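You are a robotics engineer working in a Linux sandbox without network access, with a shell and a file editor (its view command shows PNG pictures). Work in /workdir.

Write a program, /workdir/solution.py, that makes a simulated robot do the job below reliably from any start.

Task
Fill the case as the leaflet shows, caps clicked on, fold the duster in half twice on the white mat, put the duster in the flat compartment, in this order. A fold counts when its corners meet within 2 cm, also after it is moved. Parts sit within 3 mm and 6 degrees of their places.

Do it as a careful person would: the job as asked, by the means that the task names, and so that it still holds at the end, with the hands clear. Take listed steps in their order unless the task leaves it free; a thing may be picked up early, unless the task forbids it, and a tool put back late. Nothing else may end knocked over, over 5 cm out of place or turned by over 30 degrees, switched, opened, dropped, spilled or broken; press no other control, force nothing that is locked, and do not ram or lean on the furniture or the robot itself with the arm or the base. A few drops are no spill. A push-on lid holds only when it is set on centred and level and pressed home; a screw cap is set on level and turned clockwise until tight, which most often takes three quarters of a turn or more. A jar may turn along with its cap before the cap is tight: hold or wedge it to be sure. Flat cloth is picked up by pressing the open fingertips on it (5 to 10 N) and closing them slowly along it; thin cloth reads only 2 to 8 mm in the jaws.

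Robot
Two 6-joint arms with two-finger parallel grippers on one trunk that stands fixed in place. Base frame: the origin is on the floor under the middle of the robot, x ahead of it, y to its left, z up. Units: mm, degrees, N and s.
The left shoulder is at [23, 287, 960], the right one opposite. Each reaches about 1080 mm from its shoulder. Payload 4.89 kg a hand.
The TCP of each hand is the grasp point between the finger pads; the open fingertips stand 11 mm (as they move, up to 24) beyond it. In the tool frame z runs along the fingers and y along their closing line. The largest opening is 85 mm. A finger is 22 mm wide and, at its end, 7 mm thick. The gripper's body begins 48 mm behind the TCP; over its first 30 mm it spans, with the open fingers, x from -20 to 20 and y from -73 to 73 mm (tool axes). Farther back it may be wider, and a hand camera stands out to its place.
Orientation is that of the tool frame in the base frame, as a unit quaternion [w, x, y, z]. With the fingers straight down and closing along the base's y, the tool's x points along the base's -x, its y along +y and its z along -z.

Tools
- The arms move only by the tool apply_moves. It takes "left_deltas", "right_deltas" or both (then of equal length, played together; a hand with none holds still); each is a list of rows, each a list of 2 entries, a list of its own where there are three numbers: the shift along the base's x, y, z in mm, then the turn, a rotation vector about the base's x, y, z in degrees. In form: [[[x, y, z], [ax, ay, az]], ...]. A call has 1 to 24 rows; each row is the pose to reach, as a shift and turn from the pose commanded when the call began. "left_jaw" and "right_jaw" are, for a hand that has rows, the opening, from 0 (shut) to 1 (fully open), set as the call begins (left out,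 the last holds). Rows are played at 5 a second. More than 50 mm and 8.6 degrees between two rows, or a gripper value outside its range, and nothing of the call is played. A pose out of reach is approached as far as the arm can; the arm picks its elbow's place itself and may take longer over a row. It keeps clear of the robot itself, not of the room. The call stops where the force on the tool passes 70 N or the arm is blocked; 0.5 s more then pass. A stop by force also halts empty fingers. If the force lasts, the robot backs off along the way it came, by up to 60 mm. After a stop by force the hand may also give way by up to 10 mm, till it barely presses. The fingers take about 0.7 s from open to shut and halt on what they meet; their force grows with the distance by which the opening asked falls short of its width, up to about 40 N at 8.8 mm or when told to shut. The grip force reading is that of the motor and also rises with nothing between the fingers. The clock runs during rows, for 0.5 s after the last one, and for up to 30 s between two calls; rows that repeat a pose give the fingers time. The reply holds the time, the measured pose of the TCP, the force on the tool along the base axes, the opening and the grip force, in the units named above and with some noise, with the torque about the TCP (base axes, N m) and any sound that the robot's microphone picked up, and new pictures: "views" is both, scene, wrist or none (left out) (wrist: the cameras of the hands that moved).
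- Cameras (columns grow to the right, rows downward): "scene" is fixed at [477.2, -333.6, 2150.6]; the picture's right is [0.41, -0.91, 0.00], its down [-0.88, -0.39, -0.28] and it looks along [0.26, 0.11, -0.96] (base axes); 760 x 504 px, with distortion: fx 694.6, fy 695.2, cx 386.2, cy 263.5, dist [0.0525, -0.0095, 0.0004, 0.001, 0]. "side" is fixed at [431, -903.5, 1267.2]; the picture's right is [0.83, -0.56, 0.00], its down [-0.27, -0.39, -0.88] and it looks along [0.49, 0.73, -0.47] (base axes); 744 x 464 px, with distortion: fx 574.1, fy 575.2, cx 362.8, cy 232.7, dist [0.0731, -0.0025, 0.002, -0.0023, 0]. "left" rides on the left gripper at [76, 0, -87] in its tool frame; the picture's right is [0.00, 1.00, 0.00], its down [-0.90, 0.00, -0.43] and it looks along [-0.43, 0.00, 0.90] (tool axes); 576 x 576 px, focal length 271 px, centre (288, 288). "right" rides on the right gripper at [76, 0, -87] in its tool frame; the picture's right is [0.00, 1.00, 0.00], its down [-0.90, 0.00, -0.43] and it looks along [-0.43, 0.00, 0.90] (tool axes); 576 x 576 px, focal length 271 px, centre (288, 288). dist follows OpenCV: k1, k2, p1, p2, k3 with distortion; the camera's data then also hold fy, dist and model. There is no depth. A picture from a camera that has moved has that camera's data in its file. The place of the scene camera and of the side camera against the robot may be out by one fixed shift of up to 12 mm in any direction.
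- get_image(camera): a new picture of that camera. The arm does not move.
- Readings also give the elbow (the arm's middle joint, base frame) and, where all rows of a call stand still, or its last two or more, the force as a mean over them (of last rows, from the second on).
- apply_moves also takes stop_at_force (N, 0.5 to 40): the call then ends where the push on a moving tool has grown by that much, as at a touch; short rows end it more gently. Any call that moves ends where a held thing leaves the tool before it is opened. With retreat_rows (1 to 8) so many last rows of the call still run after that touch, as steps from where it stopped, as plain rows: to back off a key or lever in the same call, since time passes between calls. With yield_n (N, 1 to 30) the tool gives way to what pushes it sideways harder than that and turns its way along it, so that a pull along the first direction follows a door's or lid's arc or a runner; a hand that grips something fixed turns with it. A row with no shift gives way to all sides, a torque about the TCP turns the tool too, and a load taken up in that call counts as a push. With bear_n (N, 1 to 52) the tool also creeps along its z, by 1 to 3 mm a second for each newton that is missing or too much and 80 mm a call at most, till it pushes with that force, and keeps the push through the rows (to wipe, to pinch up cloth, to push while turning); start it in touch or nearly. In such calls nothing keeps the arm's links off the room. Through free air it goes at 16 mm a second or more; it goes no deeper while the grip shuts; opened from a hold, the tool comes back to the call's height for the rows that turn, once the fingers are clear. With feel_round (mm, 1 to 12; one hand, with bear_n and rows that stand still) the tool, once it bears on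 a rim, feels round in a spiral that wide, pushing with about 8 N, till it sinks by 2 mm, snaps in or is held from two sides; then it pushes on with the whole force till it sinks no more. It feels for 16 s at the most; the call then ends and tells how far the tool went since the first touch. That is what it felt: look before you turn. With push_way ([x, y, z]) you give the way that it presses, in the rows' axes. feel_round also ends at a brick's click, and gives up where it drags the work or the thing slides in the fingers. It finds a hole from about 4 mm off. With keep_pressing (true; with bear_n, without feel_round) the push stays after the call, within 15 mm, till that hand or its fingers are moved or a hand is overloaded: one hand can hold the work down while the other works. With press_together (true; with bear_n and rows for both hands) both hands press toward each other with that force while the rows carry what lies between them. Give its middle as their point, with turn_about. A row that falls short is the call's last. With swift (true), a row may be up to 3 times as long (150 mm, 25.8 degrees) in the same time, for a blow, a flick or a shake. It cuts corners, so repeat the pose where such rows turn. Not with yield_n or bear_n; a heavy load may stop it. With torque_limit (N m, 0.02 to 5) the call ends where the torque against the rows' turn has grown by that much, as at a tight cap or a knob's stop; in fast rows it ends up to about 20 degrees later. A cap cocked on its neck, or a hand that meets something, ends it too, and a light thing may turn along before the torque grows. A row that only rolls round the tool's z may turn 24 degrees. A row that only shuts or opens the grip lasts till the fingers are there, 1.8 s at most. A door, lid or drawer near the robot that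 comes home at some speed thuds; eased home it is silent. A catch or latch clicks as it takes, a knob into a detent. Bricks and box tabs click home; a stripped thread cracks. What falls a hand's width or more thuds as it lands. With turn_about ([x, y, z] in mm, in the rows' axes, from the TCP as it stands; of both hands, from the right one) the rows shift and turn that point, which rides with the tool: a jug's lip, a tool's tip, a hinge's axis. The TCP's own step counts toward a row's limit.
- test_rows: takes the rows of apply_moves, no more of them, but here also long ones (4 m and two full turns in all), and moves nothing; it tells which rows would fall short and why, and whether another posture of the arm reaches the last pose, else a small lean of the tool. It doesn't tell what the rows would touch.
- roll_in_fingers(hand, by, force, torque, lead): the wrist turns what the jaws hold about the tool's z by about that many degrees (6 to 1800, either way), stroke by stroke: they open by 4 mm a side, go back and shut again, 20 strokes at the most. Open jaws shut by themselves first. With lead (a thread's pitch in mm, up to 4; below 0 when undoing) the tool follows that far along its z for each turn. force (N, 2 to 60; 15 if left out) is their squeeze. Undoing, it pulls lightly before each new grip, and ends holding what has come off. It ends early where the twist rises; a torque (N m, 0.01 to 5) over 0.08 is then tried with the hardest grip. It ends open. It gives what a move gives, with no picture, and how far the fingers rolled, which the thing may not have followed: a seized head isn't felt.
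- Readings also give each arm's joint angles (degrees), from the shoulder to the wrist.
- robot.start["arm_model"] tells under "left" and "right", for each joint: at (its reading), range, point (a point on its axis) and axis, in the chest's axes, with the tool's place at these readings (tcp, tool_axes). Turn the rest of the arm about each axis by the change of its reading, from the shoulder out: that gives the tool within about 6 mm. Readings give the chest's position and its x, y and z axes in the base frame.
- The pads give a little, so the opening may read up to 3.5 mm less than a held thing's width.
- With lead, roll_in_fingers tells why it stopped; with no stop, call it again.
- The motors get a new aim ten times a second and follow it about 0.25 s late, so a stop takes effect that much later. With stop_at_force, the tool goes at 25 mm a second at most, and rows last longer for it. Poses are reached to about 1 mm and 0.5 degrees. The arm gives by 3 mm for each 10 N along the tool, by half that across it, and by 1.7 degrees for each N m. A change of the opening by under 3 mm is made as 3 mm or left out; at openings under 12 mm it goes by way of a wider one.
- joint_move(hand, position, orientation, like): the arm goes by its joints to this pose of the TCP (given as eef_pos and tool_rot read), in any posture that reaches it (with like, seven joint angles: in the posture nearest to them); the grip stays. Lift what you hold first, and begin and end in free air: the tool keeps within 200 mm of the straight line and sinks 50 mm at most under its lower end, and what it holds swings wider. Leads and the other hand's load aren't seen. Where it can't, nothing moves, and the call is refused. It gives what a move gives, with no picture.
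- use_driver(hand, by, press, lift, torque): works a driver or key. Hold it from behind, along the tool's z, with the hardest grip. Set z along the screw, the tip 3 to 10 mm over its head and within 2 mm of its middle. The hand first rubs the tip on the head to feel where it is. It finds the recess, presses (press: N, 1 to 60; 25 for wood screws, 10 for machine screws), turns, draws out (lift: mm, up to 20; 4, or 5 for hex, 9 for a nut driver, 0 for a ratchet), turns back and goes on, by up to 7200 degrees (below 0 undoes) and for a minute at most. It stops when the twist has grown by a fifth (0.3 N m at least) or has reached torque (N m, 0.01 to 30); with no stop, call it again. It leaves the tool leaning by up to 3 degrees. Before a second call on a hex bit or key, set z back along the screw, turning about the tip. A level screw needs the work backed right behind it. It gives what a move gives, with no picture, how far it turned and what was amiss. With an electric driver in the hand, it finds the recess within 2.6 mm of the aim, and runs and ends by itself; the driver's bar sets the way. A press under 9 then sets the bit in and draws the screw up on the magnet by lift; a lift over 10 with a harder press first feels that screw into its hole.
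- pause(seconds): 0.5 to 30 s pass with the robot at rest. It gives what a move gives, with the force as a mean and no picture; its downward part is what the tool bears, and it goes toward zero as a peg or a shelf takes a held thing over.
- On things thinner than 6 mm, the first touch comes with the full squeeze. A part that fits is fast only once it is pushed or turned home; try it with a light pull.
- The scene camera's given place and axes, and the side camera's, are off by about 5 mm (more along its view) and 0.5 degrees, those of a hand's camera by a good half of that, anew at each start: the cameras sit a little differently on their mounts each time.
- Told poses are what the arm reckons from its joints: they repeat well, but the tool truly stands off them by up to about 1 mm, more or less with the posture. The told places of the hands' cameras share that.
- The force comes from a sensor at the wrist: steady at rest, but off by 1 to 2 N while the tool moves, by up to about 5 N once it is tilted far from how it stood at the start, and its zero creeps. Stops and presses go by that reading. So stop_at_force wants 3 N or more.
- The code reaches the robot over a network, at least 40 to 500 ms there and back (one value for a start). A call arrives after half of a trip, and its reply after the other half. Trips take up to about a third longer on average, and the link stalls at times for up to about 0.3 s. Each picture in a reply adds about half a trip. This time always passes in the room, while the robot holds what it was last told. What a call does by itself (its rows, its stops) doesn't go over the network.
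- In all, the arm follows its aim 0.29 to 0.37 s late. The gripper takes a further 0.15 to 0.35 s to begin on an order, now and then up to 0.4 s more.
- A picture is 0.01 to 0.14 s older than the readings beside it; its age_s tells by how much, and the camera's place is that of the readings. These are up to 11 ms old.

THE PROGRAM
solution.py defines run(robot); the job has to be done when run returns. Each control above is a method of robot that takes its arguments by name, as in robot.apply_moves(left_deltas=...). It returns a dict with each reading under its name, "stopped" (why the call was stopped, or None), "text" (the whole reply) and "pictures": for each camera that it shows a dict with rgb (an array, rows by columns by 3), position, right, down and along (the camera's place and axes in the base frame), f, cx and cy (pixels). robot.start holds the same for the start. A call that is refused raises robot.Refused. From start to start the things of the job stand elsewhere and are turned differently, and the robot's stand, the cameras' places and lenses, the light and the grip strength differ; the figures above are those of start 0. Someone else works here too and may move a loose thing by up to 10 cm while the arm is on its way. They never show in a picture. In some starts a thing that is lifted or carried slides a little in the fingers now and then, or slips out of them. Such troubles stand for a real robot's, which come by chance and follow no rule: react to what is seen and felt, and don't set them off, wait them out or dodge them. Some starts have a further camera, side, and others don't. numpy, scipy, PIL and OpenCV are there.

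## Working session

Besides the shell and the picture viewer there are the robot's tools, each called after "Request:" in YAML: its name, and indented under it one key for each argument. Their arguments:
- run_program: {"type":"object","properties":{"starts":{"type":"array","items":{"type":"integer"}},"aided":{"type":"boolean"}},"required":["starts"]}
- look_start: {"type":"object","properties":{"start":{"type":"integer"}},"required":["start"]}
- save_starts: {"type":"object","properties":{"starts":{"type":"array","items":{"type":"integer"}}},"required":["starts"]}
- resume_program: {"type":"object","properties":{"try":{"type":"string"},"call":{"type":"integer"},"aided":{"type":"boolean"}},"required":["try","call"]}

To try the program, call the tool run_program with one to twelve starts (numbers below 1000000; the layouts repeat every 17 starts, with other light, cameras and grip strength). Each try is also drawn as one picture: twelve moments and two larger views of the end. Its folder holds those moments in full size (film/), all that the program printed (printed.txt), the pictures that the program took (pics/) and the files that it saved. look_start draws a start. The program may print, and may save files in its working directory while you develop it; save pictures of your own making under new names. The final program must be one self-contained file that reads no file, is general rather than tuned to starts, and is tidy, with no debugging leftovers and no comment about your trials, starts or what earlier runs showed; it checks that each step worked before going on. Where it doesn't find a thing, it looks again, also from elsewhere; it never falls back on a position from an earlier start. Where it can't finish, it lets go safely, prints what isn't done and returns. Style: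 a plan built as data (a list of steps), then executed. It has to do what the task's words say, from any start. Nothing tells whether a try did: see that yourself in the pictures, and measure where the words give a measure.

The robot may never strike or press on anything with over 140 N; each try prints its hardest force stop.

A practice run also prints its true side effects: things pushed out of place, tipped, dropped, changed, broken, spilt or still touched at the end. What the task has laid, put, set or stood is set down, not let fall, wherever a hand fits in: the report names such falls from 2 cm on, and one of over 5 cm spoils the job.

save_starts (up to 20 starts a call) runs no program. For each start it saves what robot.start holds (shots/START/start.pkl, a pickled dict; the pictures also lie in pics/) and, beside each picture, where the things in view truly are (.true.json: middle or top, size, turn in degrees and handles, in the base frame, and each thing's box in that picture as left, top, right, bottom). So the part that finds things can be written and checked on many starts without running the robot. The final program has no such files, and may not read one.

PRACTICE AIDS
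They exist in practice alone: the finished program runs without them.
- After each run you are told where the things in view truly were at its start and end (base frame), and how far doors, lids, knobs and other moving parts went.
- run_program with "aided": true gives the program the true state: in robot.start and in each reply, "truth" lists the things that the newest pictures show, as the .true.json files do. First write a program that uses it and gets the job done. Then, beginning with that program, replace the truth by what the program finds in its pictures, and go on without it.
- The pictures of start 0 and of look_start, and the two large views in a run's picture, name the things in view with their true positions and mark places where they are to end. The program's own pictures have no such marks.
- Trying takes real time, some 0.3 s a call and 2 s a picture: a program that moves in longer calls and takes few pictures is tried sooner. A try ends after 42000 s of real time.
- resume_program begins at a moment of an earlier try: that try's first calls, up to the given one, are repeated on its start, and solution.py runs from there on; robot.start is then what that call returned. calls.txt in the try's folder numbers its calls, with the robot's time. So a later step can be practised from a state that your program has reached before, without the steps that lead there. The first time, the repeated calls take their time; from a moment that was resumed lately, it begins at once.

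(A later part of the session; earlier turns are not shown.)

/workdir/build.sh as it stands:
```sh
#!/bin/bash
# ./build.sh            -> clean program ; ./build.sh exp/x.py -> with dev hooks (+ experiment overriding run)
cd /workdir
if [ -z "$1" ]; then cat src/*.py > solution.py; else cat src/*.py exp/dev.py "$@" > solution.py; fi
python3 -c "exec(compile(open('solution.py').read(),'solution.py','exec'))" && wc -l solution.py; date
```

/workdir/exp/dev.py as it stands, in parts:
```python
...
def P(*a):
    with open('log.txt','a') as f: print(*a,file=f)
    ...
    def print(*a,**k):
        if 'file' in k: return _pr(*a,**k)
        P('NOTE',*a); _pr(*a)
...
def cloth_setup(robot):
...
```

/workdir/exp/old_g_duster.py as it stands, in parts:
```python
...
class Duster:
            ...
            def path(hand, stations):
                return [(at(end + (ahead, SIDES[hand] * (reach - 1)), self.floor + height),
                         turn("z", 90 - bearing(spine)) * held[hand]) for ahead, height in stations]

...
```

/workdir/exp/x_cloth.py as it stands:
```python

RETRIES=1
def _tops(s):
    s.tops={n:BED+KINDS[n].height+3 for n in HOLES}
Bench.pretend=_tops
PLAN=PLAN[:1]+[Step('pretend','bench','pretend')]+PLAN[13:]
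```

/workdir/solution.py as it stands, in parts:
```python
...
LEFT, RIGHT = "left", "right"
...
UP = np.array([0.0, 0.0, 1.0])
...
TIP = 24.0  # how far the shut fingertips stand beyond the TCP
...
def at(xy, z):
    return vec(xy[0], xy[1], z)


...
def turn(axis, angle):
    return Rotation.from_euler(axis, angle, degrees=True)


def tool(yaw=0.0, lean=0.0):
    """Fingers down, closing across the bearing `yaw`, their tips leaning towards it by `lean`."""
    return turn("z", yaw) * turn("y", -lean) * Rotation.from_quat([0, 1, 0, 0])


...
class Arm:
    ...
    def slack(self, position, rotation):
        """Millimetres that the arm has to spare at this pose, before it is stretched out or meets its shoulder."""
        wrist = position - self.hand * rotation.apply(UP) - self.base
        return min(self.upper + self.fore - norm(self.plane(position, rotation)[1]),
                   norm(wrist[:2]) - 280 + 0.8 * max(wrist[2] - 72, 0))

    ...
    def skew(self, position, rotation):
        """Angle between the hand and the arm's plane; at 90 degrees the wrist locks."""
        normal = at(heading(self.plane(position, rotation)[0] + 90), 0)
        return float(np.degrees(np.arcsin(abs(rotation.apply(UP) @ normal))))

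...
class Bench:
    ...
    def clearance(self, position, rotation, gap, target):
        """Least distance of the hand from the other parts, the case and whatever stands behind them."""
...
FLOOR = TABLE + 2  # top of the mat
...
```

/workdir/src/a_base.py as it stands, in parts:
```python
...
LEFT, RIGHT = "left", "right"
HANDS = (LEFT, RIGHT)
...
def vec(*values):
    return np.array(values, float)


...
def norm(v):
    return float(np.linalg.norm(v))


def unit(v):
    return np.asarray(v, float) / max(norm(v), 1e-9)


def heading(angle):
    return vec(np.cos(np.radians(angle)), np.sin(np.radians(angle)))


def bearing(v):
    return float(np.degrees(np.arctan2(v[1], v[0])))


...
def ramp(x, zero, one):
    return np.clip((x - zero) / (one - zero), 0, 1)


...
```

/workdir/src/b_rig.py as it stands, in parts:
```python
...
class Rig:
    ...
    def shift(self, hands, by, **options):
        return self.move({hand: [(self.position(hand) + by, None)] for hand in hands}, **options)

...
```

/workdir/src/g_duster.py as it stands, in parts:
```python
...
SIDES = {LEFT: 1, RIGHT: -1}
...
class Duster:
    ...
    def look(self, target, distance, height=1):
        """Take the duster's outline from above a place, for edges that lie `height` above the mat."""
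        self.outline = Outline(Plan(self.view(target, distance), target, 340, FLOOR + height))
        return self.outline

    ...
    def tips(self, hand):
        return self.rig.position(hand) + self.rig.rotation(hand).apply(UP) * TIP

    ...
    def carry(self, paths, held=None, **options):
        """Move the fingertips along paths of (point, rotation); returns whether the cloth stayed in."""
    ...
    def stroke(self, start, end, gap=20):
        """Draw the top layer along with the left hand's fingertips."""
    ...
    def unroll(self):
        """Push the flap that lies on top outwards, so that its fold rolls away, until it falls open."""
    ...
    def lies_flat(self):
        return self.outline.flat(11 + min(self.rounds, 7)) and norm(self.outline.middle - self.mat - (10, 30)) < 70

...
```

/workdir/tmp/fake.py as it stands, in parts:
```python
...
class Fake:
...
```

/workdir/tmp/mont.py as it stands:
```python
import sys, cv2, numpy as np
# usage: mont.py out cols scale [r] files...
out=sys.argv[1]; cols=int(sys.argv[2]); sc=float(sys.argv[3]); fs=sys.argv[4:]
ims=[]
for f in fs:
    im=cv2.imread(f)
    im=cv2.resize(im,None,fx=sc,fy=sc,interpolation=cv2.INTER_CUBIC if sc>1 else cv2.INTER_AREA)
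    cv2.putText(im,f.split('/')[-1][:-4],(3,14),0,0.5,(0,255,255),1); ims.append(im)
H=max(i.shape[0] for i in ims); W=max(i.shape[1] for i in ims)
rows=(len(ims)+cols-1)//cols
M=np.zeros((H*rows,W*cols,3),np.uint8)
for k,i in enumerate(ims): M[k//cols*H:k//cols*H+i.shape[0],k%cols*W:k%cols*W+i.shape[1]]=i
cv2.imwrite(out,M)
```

View /workdir/tmp/m.png

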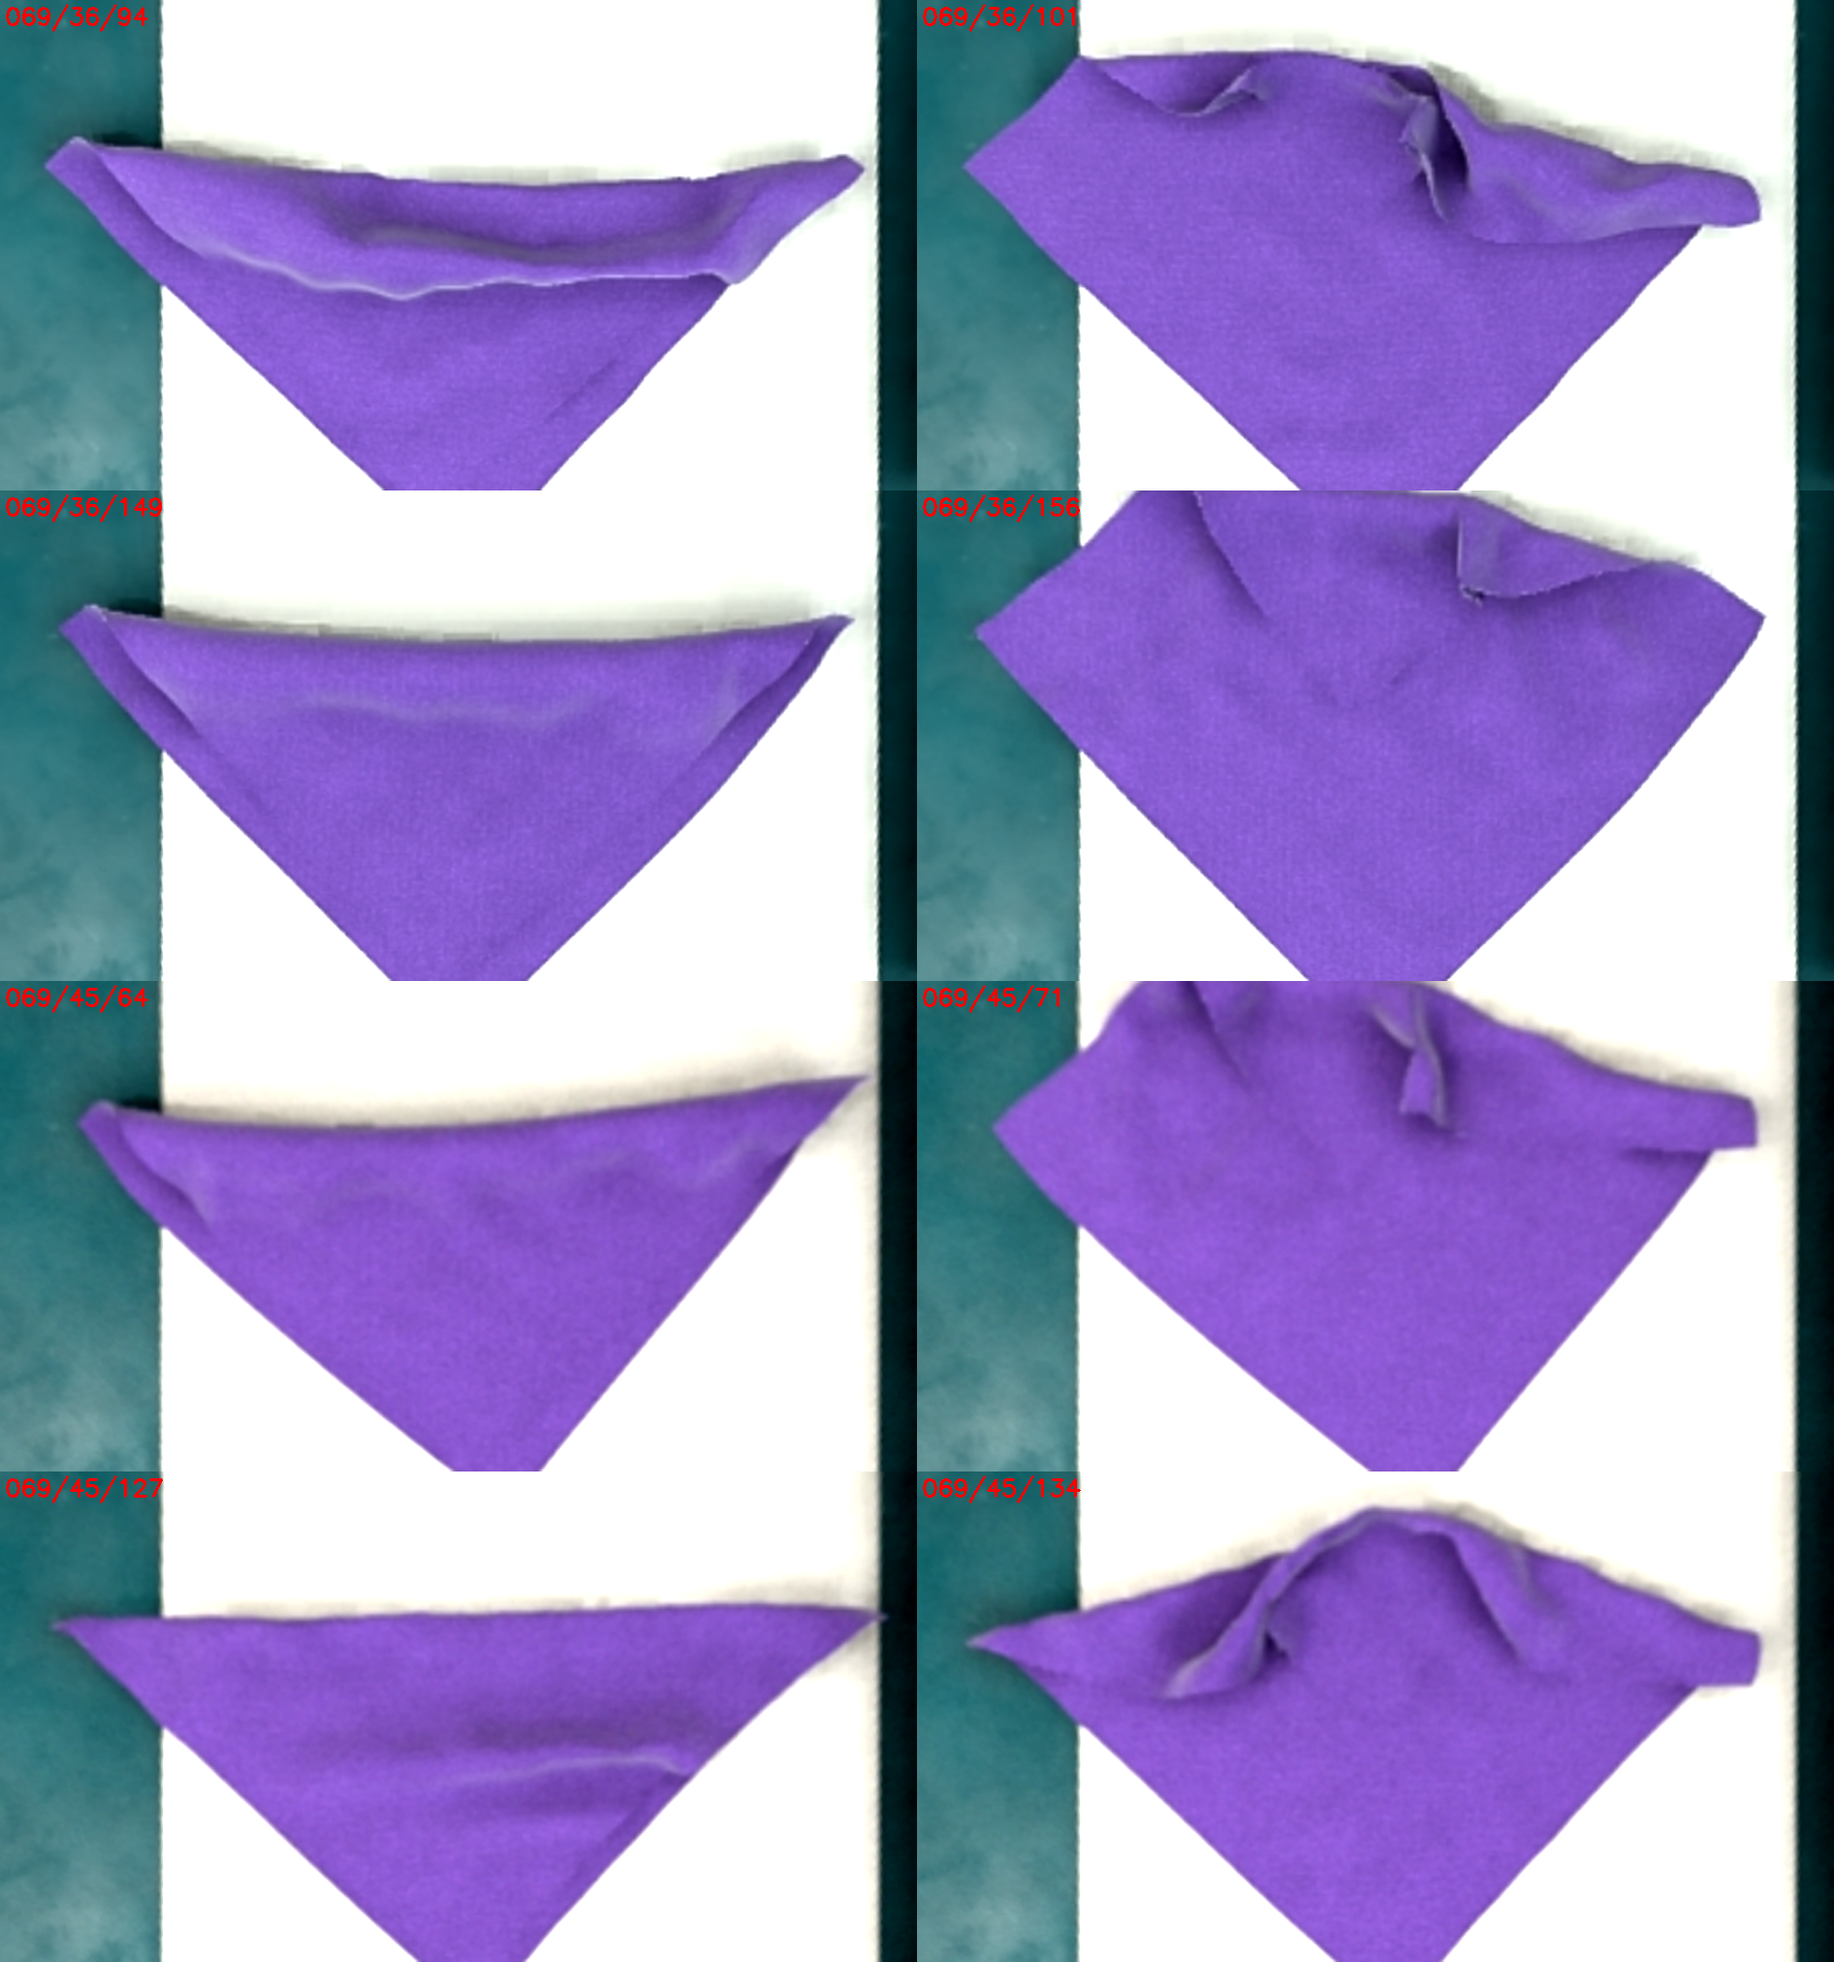

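```bash
cd /workdir; grep -E "^#(5[0-9]|6[01]) " runs/069_start45/log.txt | cut -c1-130; sed -n 50,62p runs/069_start45/calls.txt | cut -c1-120; grep -E "^#(8[1-9]) " runs/069_start36/log.txt | cut -c1-130; sed -n 82,90p runs/069_start36/calls.txt | cut -c1-120;  grep -E "fit_mount" runs/069_start45/log.txt runs/069_start36/log.txt | cut -c1-200; head -30 exp/x_end.py
```

```text
#50 t=112 r=616 catch/_bounded  l[ 746.5  165.9 1203.2] F[ 1 -1  0] g70.3/0 [[721,85,1294],[702,96,1547],[679,95,1318],[757,166,11
#51 t=114 r=628 catch/_bounded  l[ 746.5  166.  1203.1] F[1 0 0] g24.7/0 [[721,86,1294],[702,96,1547],[679,95,1318],[757,166,1189]
#52 t=117 r=645 catch/_bounded  l[ 746.5  166.  1203.1] F[ 1 -1  0] g1.5/36 [[722,85,1294],[702,96,1547],[679,94,1318],[753,161,11
#53 t=121 r=682 carry/_bounded  l[ 662.6  322.5 1373.9] F[ 0 -1  0] g1.5/36 r[ 724.3  -19.4 1374. ] F[ 1  2 -1] g1.5/36 [[685,158,
#54 t=121 r=688 _t/_bounded get_image [[688,159,1200],[728,-34,1374],[734,152,1206],[667,338,1374]] 0.37 z1378 
#55 t=125 r=733 carry/_bounded  l[578.3 503.4 966.3] F[1 1 0] g1.5/36 r[578.1 160.5 965.9] F[ 0  1 -1] g1.5/36 [[563,346,806],[577
#56 t=129 r=767 carry/_bounded  l[788.7 498.7 783.6] F[0 0 0] g1.5/36 r[787.5 165.9 782.9] F[0 0 0] g1.5/36 [[634,348,743],[787,15
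#57 t=132 r=792 carry/_bounded  l[801.3 497.8 780. ] F[0 0 1] g1.5/36 r[786.2 166.5 783.3] F[ 0  1 -1] g1.5/36 [[637,350,743],[786
#58 t=135 r=811 drop_corners/_bounded  l[801.3 497.9 779.9] F[0 0 1] g23.6/0 r[786.2 166.5 783.3] F[0 0 0] g23.6/0 [[637,350,743],
#59 t=137 r=821 carry/_bounded  l[842.6 498.7 780. ] F[0 0 0] g23.6/0 r[827.8 167.  780.2] F[0 1 0] g23.6/0 [[643,338,743],[831,15
#60 t=139 r=830 let_go/_bounded  l[842.6 498.8 779.9] F[0 0 1] g23.6/0 r[827.6 166.7 780.6] F[0 1 0] g23.6/0 [[643,338,743],[830,1
#61 t=140 r=838 let_go/_bounded  l[842.6 498.8 840.1] F[0 0 0] g23.6/0 r[827.6 166.9 840.8] F[0 1 0] g23.6/0 [[650,328,744],[836,1
50 112.5 s apply_moves
51 114.5 s apply_moves
52 116.9 s apply_moves
53 120.7 s apply_moves
54 121.0 s get_image
55 125.3 s apply_moves
56 129.4 s apply_moves
57 132.3 s apply_moves
58 135.2 s apply_moves
59 137.2 s apply_moves
60 138.8 s apply_moves
61 140.2 s apply_moves
62 144.7 s apply_moves
#81 t=150 r=915 catch/_bounded  r[ 652.5  159.4 1209.6] F[2 2 6] g70.4/0 [[650,153,1195],[620,227,1322],[645,219,1572],[635,243,13
#82 t=151 r=923 catch/_bounded  r[ 652.4  159.4 1209.7] F[2 2 6] g25.2/0 [[644,162,1195],[619,225,1322],[645,219,1572],[631,243,13
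#83 t=154 r=940 catch/_bounded  r[ 652.4  159.4 1209.7] F[2 2 7] g1.6/45 [[641,160,1196],[619,223,1321],[645,219,1572],[634,239,13
#84 t=158 r=970 carry/_bounded  l[ 614.8  335.8 1393.7] F[4 2 4] g1.6/45 r[ 684.1  -17.8 1393.9] F[3 2 7] g1.2/45 [[676,-33,1393],
#85 t=158 r=972 _t/_bounded get_image [[676,-33,1393],[667,156,1222],[621,351,1394],[627,164,1214]] 0.33 z1396 
#86 t=161 r=999 carry/_bounded  l[528.9 461.3 966.3] F[1 1 0] g1.6/45 r[528.2 105.1 966.7] F[1 1 3] g1.2/45 [[522,95,979],[532,275
#87 t=164 r=1027 carry/_bounded  l[739.2 455.3 783.8] F[0 0 0] g1.6/45 r[739.3 110.8 783.5] F[0 0 0] g1.2/45 [[740,104,800],[567,2
#88 t=166 r=1043 carry/_bounded  l[752.1 454.6 780.1] F[0 0 0] g1.6/45 r[744.8 110.2 783. ] F[0 0 0] g1.2/45 [[749,103,798],[567,2
#89 t=168 r=1052 drop_corners/_bounded  l[752.1 454.8 780.1] F[1 0 0] g23.6/0 r[744.8 110.3 783. ] F[0 0 0] g24.4/0 [[736,104,798]
82 151.4 s apply_moves
83 154.3 s apply_moves
84 157.5 s apply_moves
85 157.6 s get_image
86 161.0 s apply_moves
87 163.9 s apply_moves
88 165.7 s apply_moves
89 167.6 s apply_moves
90 169.0 s apply_moves
runs/069_start45/log.txt:  >> fit_mount (array([-1.69,  0.61, -2.5 , -0.07,  0.06, -0.01]), array([768.7,   8.4,   0.8]), 0.22, [3, 3, 3, 3])
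runs/069_start45/log.txt:  >> fit_mount (array([ 3.37, -0.6 ,  5.26,  0.04, -0.21, -0.08]), array([789.1, 300. ,  -0.1]), 0.44, [71, 53, 76])
runs/069_start36/log.txt:  >> fit_mount (array([ 1.3 ,  1.92,  1.19,  0.45,  0.02, -0.16]), array([764. , -45. ,  -2.4]), 0.49, [3, 3, 3, 3])
runs/069_start36/log.txt:  >> fit_mount (array([ 0.94, -1.67,  1.89,  0.27,  0.07,  0.03]), array([739., 251.,   0.]), 0.34, [73, 63, 76])

def shoot(rig,tag):
    v=rig.view(LEFT); im=v.rgb[:,:,::-1].copy(); im=np.clip(im*(250/np.percentile(im,97)),0,255).astype(np.uint8)
    im=cv2.resize(im[200:440,168:408],(480,480)); cv2.putText(im,tag,(5,40),0,0.6,(0,0,255),1); cv2.imwrite('p%03d.png'%DEV['n'],im)
def take_end(self):
    rig, view = self.rig, self.outline.plan.view
    a, b = self.outline.corners()[:2]
    case, rim = self.follow_case(view), view.on_plane(view.project(at(b + (a - b) * 0.45, FLOOR + 4)), WALL)
    (along, across), slant, low = case.local(rim), tilt(heading(case.yaw + 90), V['slant']), BED + 6.5
    P('NOTE overhang %.1f'%(LEDGE-across),V)
    def pose(before, z, gap=V['gap']):
        rotation = slant * tool(case.yaw, lean)
        edge = at(case.place((along, LEDGE - before)), z) + slant.apply(UP) * 11 * np.sin(np.radians(lean))
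        return edge + rotation.apply(vec(0, gap / 2, -fingertips(gap))), rotation
    outside = LEDGE - across + 10
    for lean in range(0, 40, 2):
        if rig.arms[LEFT].slack(*pose(outside, low + 30)) > 12: break
    rig.travel({LEFT: pose(outside, low + 30)}, LEVEL - 30, jaw=V['gap'])
    rig.move({LEFT: [pose(outside, low + 8), pose(outside, low)]}, step=12, dwell=1); shoot(rig,'outside')
    for st in V['st']:
        rig.go(LEFT, *pose(*st), jaw=st[2], step=V.get('step',46) if st[2] else 46, dwell=1 if st[2] else 3); shoot(rig,str(st))
    self.holding.add(LEFT)
    P('  >> take_end lean %d L%.1f/%.0f'%(lean,rig.gap(LEFT),rig.reading['left_gripper_force']))
    if rig.gap(LEFT)<1.8 or V.get('stop'): raise Trouble('stop')
    return lean
Duster.take_end=take_end
def run(robot):
    global V
    rig,b,d=cloth_setup(robot); DEV['cloth']=2
    V=eval(open('/workdir/exp/variant.txt').read())
```

```bash
cd /workdir; cat > tmp/tip2.py <<'E'
import sys; sys.path.insert(0,'/workdir/tmp')
from fake import *
os.makedirs('/tmp/fk',exist_ok=True); os.chdir('/tmp/fk')
G={}; exec(compile(open('/workdir/solution.py').read(),'solution.py','exec'),G); globals().update({k:v for k,v in G.items() if k[0]!='_'})
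for k in (0,1,2,3,8,11,15):
    R=Fake(k); rig,b,d=cloth_setup(R); arm=rig.arms[RIGHT]
    for ahead,dy in ((0,0),(-30,0),(-60,0)):
      out=[]
      for h in (18,35,50,70):
        best=(-99,0)
        point=at(d.mat+(ahead,32-168+dy),FLOOR+h)
        for lean in range(0,61,5):
          for pitch in range(60,-10,-3):
            r=turn('y',pitch)*tool(90,lean); pose=point-r.apply(UP)*TIP,r
            if pitch<=best[0]: break
            if arm.slack(*pose)>18 and arm.skew(*pose)<62 and b.clearance(*pose,16,d.mat+(190,0))>10: best=(pitch,lean); break
        out.append('h%d: p%d l%d'%(h,*best))
      print(k,d.mat,(b.case.middle-d.mat).round(),ahead,' | '.join(out))
E
./build.sh exp/x_cloth.py >/dev/null; python3 tmp/tip2.py; ./build.sh
```

```text
0 [840. 150.] [  42. -319.] 0 h18: p27 l45 | h35: p33 l55 | h50: p36 l55 | h70: p33 l55
0 [840. 150.] [  42. -319.] -30 h18: p30 l40 | h35: p36 l45 | h50: p45 l55 | h70: p45 l55
0 [840. 150.] [  42. -319.] -60 h18: p36 l35 | h35: p42 l45 | h50: p48 l50 | h70: p54 l55
1 [690. 300.] [ -11. -310.] 0 h18: p24 l15 | h35: p27 l20 | h50: p33 l25 | h70: p42 l35
1 [690. 300.] [ -11. -310.] -30 h18: p27 l10 | h35: p36 l20 | h50: p45 l40 | h70: p51 l35
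1 [690. 300.] [ -11. -310.] -60 h18: p39 l20 | h35: p48 l30 | h50: p54 l30 | h70: p60 l35
2 [740. 250.] [  24. -296.] 0 h18: p33 l30 | h35: p36 l35 | h50: p36 l35 | h70: p39 l40
2 [740. 250.] [  24. -296.] -30 h18: p39 l30 | h35: p42 l35 | h50: p48 l40 | h70: p57 l50
2 [740. 250.] [  24. -296.] -60 h18: p42 l25 | h35: p48 l30 | h50: p51 l35 | h70: p60 l45
3 [440.  50.] [  -1. -305.] 0 h18: p45 l0 | h35: p48 l0 | h50: p54 l15 | h70: p60 l0
3 [440.  50.] [  -1. -305.] -30 h18: p42 l0 | h35: p54 l0 | h50: p60 l0 | h70: p60 l0
3 [440.  50.] [  -1. -305.] -60 h18: p48 l0 | h35: p54 l0 | h50: p60 l0 | h70: p60 l0
8 [790. 300.] [ -12. -308.] 0 h18: p6 l20 | h35: p12 l30 | h50: p18 l35 | h70: p33 l55
8 [790. 300.] [ -12. -308.] -30 h18: p24 l35 | h35: p30 l40 | h50: p36 l45 | h70: p42 l50
8 [790. 300.] [ -12. -308.] -60 h18: p33 l35 | h35: p39 l40 | h50: p48 l50 | h70: p51 l50
11 [790. 300.] [ -20. -291.] 0 h18: p6 l20 | h35: p9 l25 | h50: p12 l30 | h70: p21 l40
11 [790. 300.] [ -20. -291.] -30 h18: p18 l25 | h35: p21 l30 | h50: p24 l35 | h70: p33 l45
11 [790. 300.] [ -20. -291.] -60 h18: p27 l30 | h35: p27 l30 | h50: p30 l35 | h70: p36 l40
15 [790. 200.] [ -15. -300.] 0 h18: p15 l15 | h35: p21 l25 | h50: p24 l30 | h70: p33 l40
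15 [790. 200.] [ -15. -300.] -30 h18: p24 l20 | h35: p30 l30 | h50: p36 l35 | h70: p39 l40
15 [790. 200.] [ -15. -300.] -60 h18: p36 l25 | h35: p42 l35 | h50: p48 l40 | h70: p54 l45
1862 solution.py
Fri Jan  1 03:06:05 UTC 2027
```

```bash
cd /workdir; cat > exp/x_v.py <<'E'

MOUNTS={790:[3.37,-0.6,5.26,0.04,-0.21,-0.08],740:[0.94,-1.67,1.89,0.27,0.07,0.03]}
def tipped(self,hand,point,most,slack=20):
    arm=self.rig.arms[hand]
    for pitch,lean in itertools.product(range(most,-21,-3),range(10,36,5)):
        rotation=turn('y',pitch)*tool(-90*SIDES[hand],lean); pose=point-rotation.apply(UP)*TIP,rotation
        if arm.slack(*pose)>slack and self.bench.clearance(*pose,24,self.mat+(190,0))>10: break
    P('NOTE tipped',hand,pitch,lean)
    return point,rotation
def run(robot):
    rig,b,d=cloth_setup(robot); DEV['cloth']=2; self=d
    rig.mounts[LEFT]=np.array(MOUNTS[int(d.mat[0])]); d.holding=set(HANDS)
    q=open('/workdir/exp/queue').read().strip().split('\n'); open('/workdir/exp/queue','w').write('\n'.join(q[1:])+'\n')
    V=dict(ra=0,la=0,h=18,most=33,hold=0,aside=30,side=0); V.update(eval('dict(%s)'%q[0])); P('NOTE',V)
    span,room=norm(d.tips(LEFT)-d.tips(RIGHT)),ramp(d.mat[0],480,760); back=max(-200,280-d.mat[0])
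    off={LEFT:V['la'],RIGHT:V['ra']}
    d.carry({hand:[(at(d.mat+(ahead+off[hand]*f,32+side*span/2),FLOOR+height),turn('y',-pitch*room)*tool(-90*side,lean)) for ahead,height,pitch,lean,f in [(back+20,175,25,24,0),(-20,26,0,10,1),(0,V['h'],0,10,1)]] for hand,side in SIDES.items()},step=30)
    points={hand:d.tips(hand) for hand in HANDS}
    d.carry({hand:[tipped(d,hand,p,V['most'])] for hand,p in points.items()},dwell=1)
    def drop(hands):
        rig.shift(hands,vec(8,0,0),jaw=30,dwell=2); rig.shift(hands,vec(14,0,60),step=30); d.holding-=set(hands)
    mid=(points[LEFT]+points[RIGHT])[:2]/2; along=unit((points[LEFT]-points[RIGHT])[:2]); out=heading(bearing(along)-90)
    if V['hold']:
        drop([LEFT]); d.stroke(mid+along*V['aside']-out*95,mid+along*V['aside']+out*35); drop([RIGHT])
    else: drop(list(HANDS))
    if V['side']:
        d.look(d.mat+(-5,30),430)
        for s in V['side']: d.stroke(mid+along*s[0]-out*s[1],mid+along*s[2]+out*s[3])
    d.unroll(); P('NOTE flat',d.lies_flat())
E
cat > exp/queue <<'E'
hold=1
ra=-45,la=10
E
./build.sh exp/x_v.py
```

```text
2029 solution.py
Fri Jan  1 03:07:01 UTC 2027
```

Request:
resume_program:
  try: "069_start45"
  call: 55
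  aided: true

```text
start 45: the program ran to its end; ended at 186 s after 28 calls; force stops 0; side effects: none; picture: runs/070_start45/film.png
truly, at the start (base frame, mm): eyepiece case middle [770.0, 9.0, 752.0], turned -89.0 degrees; red eyepiece middle [849.0, -280.0, 771.0], turned 157.0 degrees; yellow eyepiece middle [827.0, -176.0, 771.0], turned -127.0 degrees; blue eyepiece middle [717.0, -276.0, 771.0], turned -16.0 degrees; brass extender tube middle [884.0, -412.0, 779.0], turned 15.0 degrees; lens fluid bottle middle [653.0, -278.0, 780.0], turned -25.0 degrees; orange dust blower middle [690.0, -204.0, 791.0], turned -51.0 degrees; white eye cap middle [619.0, -221.0, 747.0], turned -13.0 degrees; white eye cap middle [673.0, -416.0, 747.0], turned 161.0 degrees; white eye cap middle [760.0, -378.0, 747.0], turned -67.0 degrees; green tube cap middle [936.0, -279.0, 747.0], turned -129.0 degrees; teal bottle cap middle [617.0, -153.0, 747.0], turned -75.0 degrees; duster middle [761.0, 274.0, 761.0], its own corners [[726.0, 353.0, 743.0], [768.0, 281.0, 742.0], [838.0, 182.0, 743.0], [731.0, 239.0, 759.0]], 19% lying open; white mat top [790.0, 300.0, 742.0], turned -90.0 degrees; flat compartment top [704.0, 8.0, 745.0], turned -89.0 degrees
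truly, at the end (base frame, mm): eyepiece case middle [770.0, 9.0, 752.0], turned -89.0 degrees; red eyepiece middle [849.0, -280.0, 771.0], turned 157.0 degrees; yellow eyepiece middle [827.0, -176.0, 771.0], turned -127.0 degrees; blue eyepiece middle [717.0, -276.0, 771.0], turned -16.0 degrees; brass extender tube middle [884.0, -412.0, 779.0], turned 15.0 degrees; lens fluid bottle middle [653.0, -278.0, 780.0], turned -25.0 degrees; orange dust blower middle [690.0, -204.0, 791.0], turned -51.0 degrees; white eye cap middle [619.0, -221.0, 747.0], turned -13.0 degrees; white eye cap middle [673.0, -416.0, 747.0], turned 161.0 degrees; white eye cap middle [760.0, -378.0, 747.0], turned -67.0 degrees; green tube cap middle [936.0, -279.0, 747.0], turned -129.0 degrees; teal bottle cap middle [617.0, -153.0, 747.0], turned -75.0 degrees; duster middle [810.0, 324.0, 745.0], its own corners [[889.0, 353.0, 743.0], [810.0, 140.0, 765.0], [625.0, 327.0, 743.0], [833.0, 510.0, 741.0]], 82% lying open; white mat top [790.0, 300.0, 742.0], turned -90.0 degrees; flat compartment top [704.0, 8.0, 745.0], turned -89.0 degrees
```

```bash
cd /workdir; cut -c1-200 runs/070_start45/log.txt | grep -vE "^#.*(get_image)" | head -50; python3 tmp/mont.py tmp/m.png 4 0.8 runs/070_start45/o*.png
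```

```text
NOTE {'ra': 0, 'la': 0, 'h': 18, 'most': 33, 'hold': 1, 'aside': 30, 'side': 0}
#1 t=130 r=838 carry  l[790.1 497.5 783.5] F[0 0 0] g1.5/36 r[787.6 166.2 783.4] F[0 0 0] g1.5/36 [[634,348,743],[787,152,788],[622,324,743],[790,514,781]] 0.43 z802 
NOTE tipped left 33 10
NOTE tipped right 3 20
#2 t=132 r=865 carry  l[802.4 498.  780.2] F[ 0 -1  0] g1.5/36 r[789.9 162.8 782.7] F[0 0 0] g1.5/35 [[638,349,743],[790,148,785],[622,324,743],[801,514,779]] 0.45 z798 
#3 t=133 r=883 drop  l[809.7 497.6 780.2] F[0 0 0] g29.6/0 [[638,350,743],[790,149,786],[622,324,743],[813,511,762]] 0.46 z792 
#4 t=135 r=899 drop  l[824.  497.3 840.3] F[ 0 -1  0] g29.6/0 [[638,349,743],[790,148,786],[622,324,743],[823,508,746]] 0.47 z792 
===== stroke []
#5 t=138 r=943 stroke  l[694.4 362.9 795.9] F[0 0 1] g19.8/0 [[638,349,743],[790,149,785],[622,324,743],[823,508,746]] 0.47 z791 
#6 t=140 r=966 stroke  l[694.8 363.4 770.3] F[0 0 1] g19.8/0 [[638,349,743],[790,149,785],[622,324,743],[823,508,746]] 0.47 z791 
#7 t=142 r=990 stroke/bear  l[695.5 362.4 767.8] F[-1  0  4] g19.8/0 [[638,350,743],[790,149,785],[622,324,743],[823,508,746]] 0.47 z792 
#8 t=146 r=1034 stroke/bear  l[823.5 362.5 767.8] F[-2  0  4] g19.8/0 [[762,361,744],[790,149,786],[622,324,743],[823,512,741]] 0.64 z792 
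#9 t=147 r=1051 stroke  l[823.5 362.5 836.1] F[0 0 0] g19.8/0 [[762,369,744],[790,149,785],[622,324,743],[823,512,741]] 0.65 z792 
#10 t=149 r=1065 drop  r[797.3 162.6 782.6] F[0 0 0] g29.6/0 [[762,371,744],[803,140,767],[622,324,743],[823,512,741]] 0.67 z780 
#11 t=150 r=1074 drop  r[811.8 162.9 842.6] F[0 0 0] g29.6/0 [[762,371,744],[804,140,766],[622,324,743],[823,512,741]] 0.67 z780 
===== unroll []
#12 t=155 r=1084 unroll/look  l[819.8 346.6 986.7] F[0 0 0] g85.1/0 r[ 557.2 -258.4  985.2] F[0 0 0] g85.1/0 [[762,371,744],[804,140,766],[622,324,743],[823,512,741]] 0.67 z780 
#13 t=158 r=1091 unroll/look  l[ 816.4  330.2 1083.1] F[0 0 0] g85.1/0 r[ 300.8 -680.1 1079.9] F[0 1 0] g84.7/0 [[762,371,744],[804,140,766],[622,324,743],[823,512,741]] 0.67 z780 
OUTLINE o014 cover 0.678 whole True ear 123 
  QUAD sides [258, 244, 257, 270] gaps [3, 2, 111, 7] TRUE d  [[139,46,2],[-1,-2,24],[-1,-1,1],[6,-1,-1]]
===== stroke []
#15 t=162 r=1100 unroll/stroke  l[787.3 378.1 796.7] F[0 0 1] g19.8/0 [[762,371,744],[804,140,766],[622,324,743],[823,512,741]] 0.67 z780 
#16 t=163 r=1105 unroll/stroke  l[786.2 377.9 769.7] F[0 0 1] g19.8/0 [[762,371,744],[804,140,766],[622,324,743],[823,512,741]] 0.67 z780 
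#17 t=165 r=1114 stroke/bear  l[786.5 377.8 767.6] F[0 0 3] g19.8/0 [[763,371,743],[804,140,766],[622,324,743],[823,512,741]] 0.67 z780 
#18 t=169 r=1145 stroke/bear  l[910.4 350.  767.8] F[-1  1  5] g19.8/0 [[886,344,743],[809,141,766],[622,324,743],[823,512,741]] 0.81 z768 
#19 t=170 r=1155 unroll/stroke  l[910.5 349.9 836.6] F[0 0 0] g19.8/0 [[878,351,743],[812,140,764],[622,324,743],[823,512,741]] 0.81 z767 
#20 t=173 r=1161 unroll/look  l[ 815.8  329.5 1082.4] F[0 0 0] g84.7/0 r[ 300.4 -680.2 1080.2] F[0 0 0] g84.7/0 [[878,351,743],[812,140,764],[622,324,743],[823,512,741]] 0.81 z767 
OUTLINE o021 cover 0.818 whole True ear 73 
  QUAD sides [269, 254, 268, 267] gaps [2, 1, 65, 6] TRUE d  [[-116,38,1],[-1,6,22],[-1,-1,1],[8,0,-1]]
===== stroke []
#22 t=176 r=1171 unroll/stroke  l[907.8 376.3 796.3] F[0 0 0] g19.8/0 [[878,351,743],[812,140,764],[622,324,743],[823,512,741]] 0.81 z767 
#23 t=178 r=1180 unroll/stroke  l[908.4 375.3 770.2] F[0 0 0] g19.8/0 [[878,352,743],[812,139,764],[622,324,743],[823,512,741]] 0.81 z767 
#24 t=180 r=1192 stroke/bear  l[908.1 376.5 767.2] F[-1  0  4] g19.8/0 [[878,352,743],[812,139,764],[622,324,743],[823,512,741]] 0.81 z768 
#25 t=181 r=1205 stroke/bear  l[923.6 367.4 767.1] F[-3  3  5] g19.8/0 [[891,350,743],[809,141,766],[625,327,743],[833,510,741]] 0.82 z769 
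#26 t=183 r=1215 unroll/stroke  l[924.  366.4 836.1] F[0 0 0] g19.8/0 [[889,353,743],[810,140,765],[625,327,743],[833,510,741]] 0.82 z768 
#27 t=186 r=1223 unroll/look  l[ 816.2  329.7 1082.3] F[0 0 0] g85.1/0 r[ 299.7 -679.6 1080. ] F[0 1 0] g84.7/0 [[889,353,743],[810,140,765],[625,327,743],[833,510,741]] 0.82 z768 
OUTLINE o028 cover 0.821 whole True ear 69 
  QUAD sides [267, 253, 264, 274] gaps [4, 2, 63, 6] TRUE d  [[-107,45,1],[-1,5,23],[0,0,1],[5,-1,-1]]
  >> misfit 11.4
NOTE flat False
```

View /workdir/tmp/m.png

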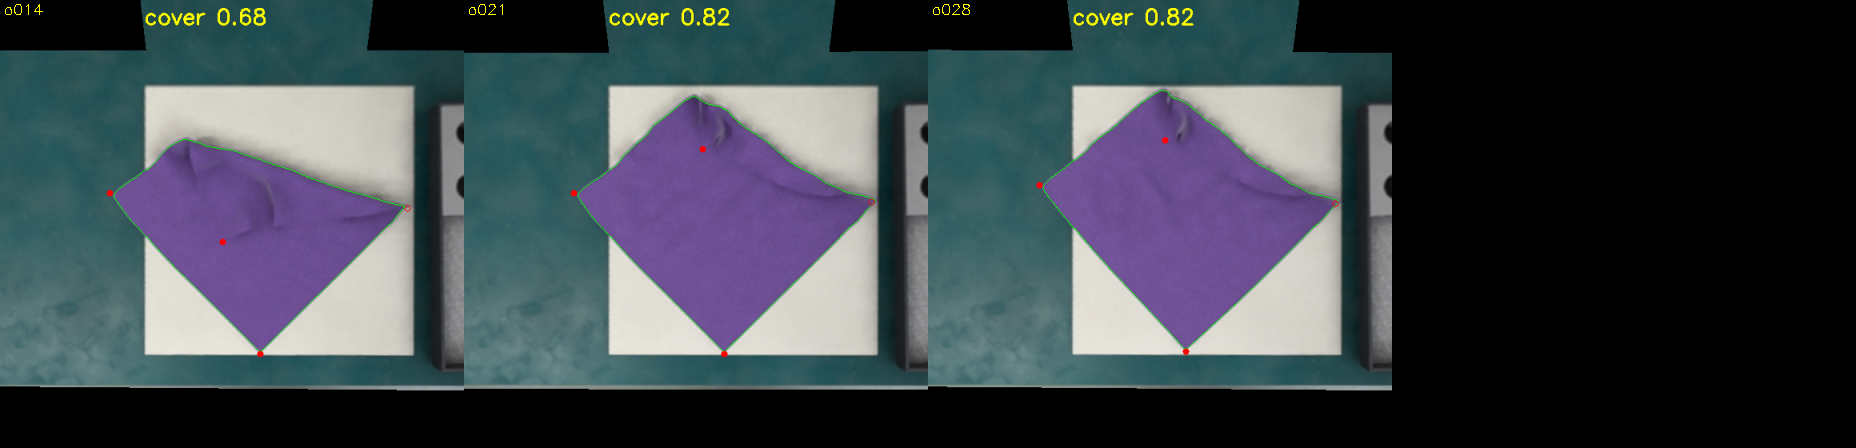

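Request:
resume_program:
  try: "069_start45"
  call: 55
  aided: true

```text
start 45: the program ran to its end; ended at 172 s after 21 calls; force stops 0; side effects: none; picture: runs/071_start45/film.png
truly, at the start (base frame, mm): eyepiece case middle [770.0, 9.0, 752.0], turned -89.0 degrees; red eyepiece middle [849.0, -280.0, 771.0], turned 157.0 degrees; yellow eyepiece middle [827.0, -176.0, 771.0], turned -127.0 degrees; blue eyepiece middle [717.0, -276.0, 771.0], turned -16.0 degrees; brass extender tube middle [884.0, -412.0, 779.0], turned 15.0 degrees; lens fluid bottle middle [653.0, -278.0, 780.0], turned -25.0 degrees; orange dust blower middle [690.0, -204.0, 791.0], turned -51.0 degrees; white eye cap middle [619.0, -221.0, 747.0], turned -13.0 degrees; white eye cap middle [673.0, -416.0, 747.0], turned 161.0 degrees; white eye cap middle [760.0, -378.0, 747.0], turned -67.0 degrees; green tube cap middle [936.0, -279.0, 747.0], turned -129.0 degrees; teal bottle cap middle [617.0, -153.0, 747.0], turned -75.0 degrees; duster middle [761.0, 274.0, 761.0], its own corners [[726.0, 353.0, 743.0], [768.0, 281.0, 742.0], [838.0, 182.0, 743.0], [731.0, 239.0, 759.0]], 19% lying open; white mat top [790.0, 300.0, 742.0], turned -90.0 degrees; flat compartment top [704.0, 8.0, 745.0], turned -89.0 degrees
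truly, at the end (base frame, mm): eyepiece case middle [770.0, 9.0, 752.0], turned -89.0 degrees; red eyepiece middle [849.0, -280.0, 771.0], turned 157.0 degrees; yellow eyepiece middle [827.0, -176.0, 771.0], turned -127.0 degrees; blue eyepiece middle [717.0, -276.0, 771.0], turned -16.0 degrees; brass extender tube middle [884.0, -412.0, 779.0], turned 15.0 degrees; lens fluid bottle middle [653.0, -278.0, 780.0], turned -25.0 degrees; orange dust blower middle [690.0, -204.0, 791.0], turned -51.0 degrees; white eye cap middle [619.0, -221.0, 747.0], turned -13.0 degrees; white eye cap middle [673.0, -416.0, 747.0], turned 161.0 degrees; white eye cap middle [760.0, -378.0, 747.0], turned -67.0 degrees; green tube cap middle [936.0, -279.0, 747.0], turned -129.0 degrees; teal bottle cap middle [617.0, -153.0, 747.0], turned -75.0 degrees; duster middle [797.0, 319.0, 743.0], its own corners [[976.0, 283.0, 741.0], [776.0, 131.0, 743.0], [610.0, 350.0, 741.0], [835.0, 506.0, 741.0]], 95% lying open; white mat top [790.0, 300.0, 742.0], turned -90.0 degrees; flat compartment top [704.0, 8.0, 745.0], turned -89.0 degrees
```

```bash
cd /workdir; cut -c1-200 runs/071_start45/log.txt | grep -vE "^#.*(get_image|look)" | head -40; python3 tmp/mont.py tmp/m.png 4 0.8 runs/071_start45/o*.png
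```

```text
NOTE {'ra': -45, 'la': 10, 'h': 18, 'most': 33, 'hold': 0, 'aside': 30, 'side': 0}
#1 t=129 r=126 carry  l[800.2 497.4 783.1] F[-1  0  0] g1.5/36 r[744.6 167.3 784.2] F[0 0 0] g1.5/36 [[661,367,743],[745,154,789],[609,350,742],[800,514,781]] 0.43 z802 
NOTE tipped left 30 10
NOTE tipped right 24 30
#2 t=131 r=157 carry  l[811.2 497.5 780.4] F[0 0 0] g1.5/36 r[751.9 158.5 779.1] F[1 0 0] g1.5/35 [[661,367,743],[752,144,779],[610,350,741],[810,514,779]] 0.46 z801 
#3 t=133 r=173 drop  l[818.9 497.8 780.2] F[0 0 1] g29.6/0 r[759.  158.2 779.2] F[1 0 0] g29.6/0 [[661,367,743],[756,140,768],[610,350,741],[824,507,761]] 0.48 z782 
#4 t=135 r=185 drop  l[832.8 497.6 840.3] F[ 0 -1  0] g29.6/0 r[773.7 158.3 838.5] F[1 0 0] g29.6/0 [[661,367,743],[763,140,764],[610,350,741],[835,504,745]] 0.49 z776 
===== unroll []
OUTLINE o007 cover 0.475 whole True ear 189 
  QUAD sides [195, 366, 152, 369] gaps [134, 5, 1, 104] TRUE d  [[-27,-167,1],[11,-4,22],[48,163,-1],[-2,4,3]]
===== stroke []
#8 t=145 r=210 unroll/stroke  l[697.6 379.3 796.3] F[0 0 1] g20.1/0 [[661,367,743],[763,140,764],[610,350,741],[835,504,745]] 0.49 z776 
#9 t=147 r=218 unroll/stroke  l[697.6 379.1 770.3] F[0 0 0] g20.1/0 [[661,367,743],[763,140,764],[610,350,741],[835,504,745]] 0.49 z776 
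#10 t=149 r=234 stroke/bear  l[698.8 378.6 767.8] F[-1  0  4] g20.1/0 [[638,369,744],[763,140,764],[610,350,741],[835,504,745]] 0.49 z776 
#11 t=152 r=268 stroke/bear  l[821.2 344.1 767.8] F[-2  1  4] g20.5/0 [[760,339,743],[777,132,743],[610,350,741],[835,506,741]] 0.74 z782 
#12 t=154 r=280 unroll/stroke  l[821.6 343.5 837.1] F[0 0 0] g20.1/0 [[758,339,743],[777,132,743],[610,350,741],[835,506,741]] 0.74 z781 
OUTLINE o014 cover 0.744 whole True ear 129 
  QUAD sides [239, 242, 273, 268] gaps [8, 86, 9, 2] TRUE d  [[146,-9,1],[8,0,1],[-2,2,-1],[3,-4,-1]]
===== stroke []
#15 t=160 r=295 unroll/stroke  l[775.9 362.3 796. ] F[0 0 0] g20.5/0 [[758,339,743],[777,132,743],[610,350,741],[835,506,741]] 0.74 z781 
#16 t=162 r=302 unroll/stroke  l[774.7 361.7 770.2] F[0 0 0] g20.5/0 [[758,339,743],[777,132,743],[610,350,741],[835,506,741]] 0.74 z781 
#17 t=163 r=311 stroke/bear  l[774.8 362.4 767.6] F[0 1 3] g20.5/0 [[758,339,743],[777,132,743],[610,350,741],[835,506,741]] 0.74 z781 
#18 t=167 r=346 stroke/bear  l[900.6 320.1 767.8] F[-1  1  3] g20.5/0 [[884,300,750],[776,131,743],[610,350,741],[835,506,741]] 0.87 z772 
#19 t=168 r=358 unroll/stroke  l[900.5 320.  836.3] F[0 0 0] g20.5/0 [[976,283,741],[776,131,743],[610,350,741],[835,506,741]] 0.95 z759 
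OUTLINE o021 cover 0.942 whole True ear 22 
  QUAD sides [255, 264, 269, 261] gaps [6, 4, 6, 2] TRUE d  [[4,-3,-1],[11,-6,1],[-2,2,-1],[7,-1,-1]]
  >> misfit 5.7
NOTE flat True
```

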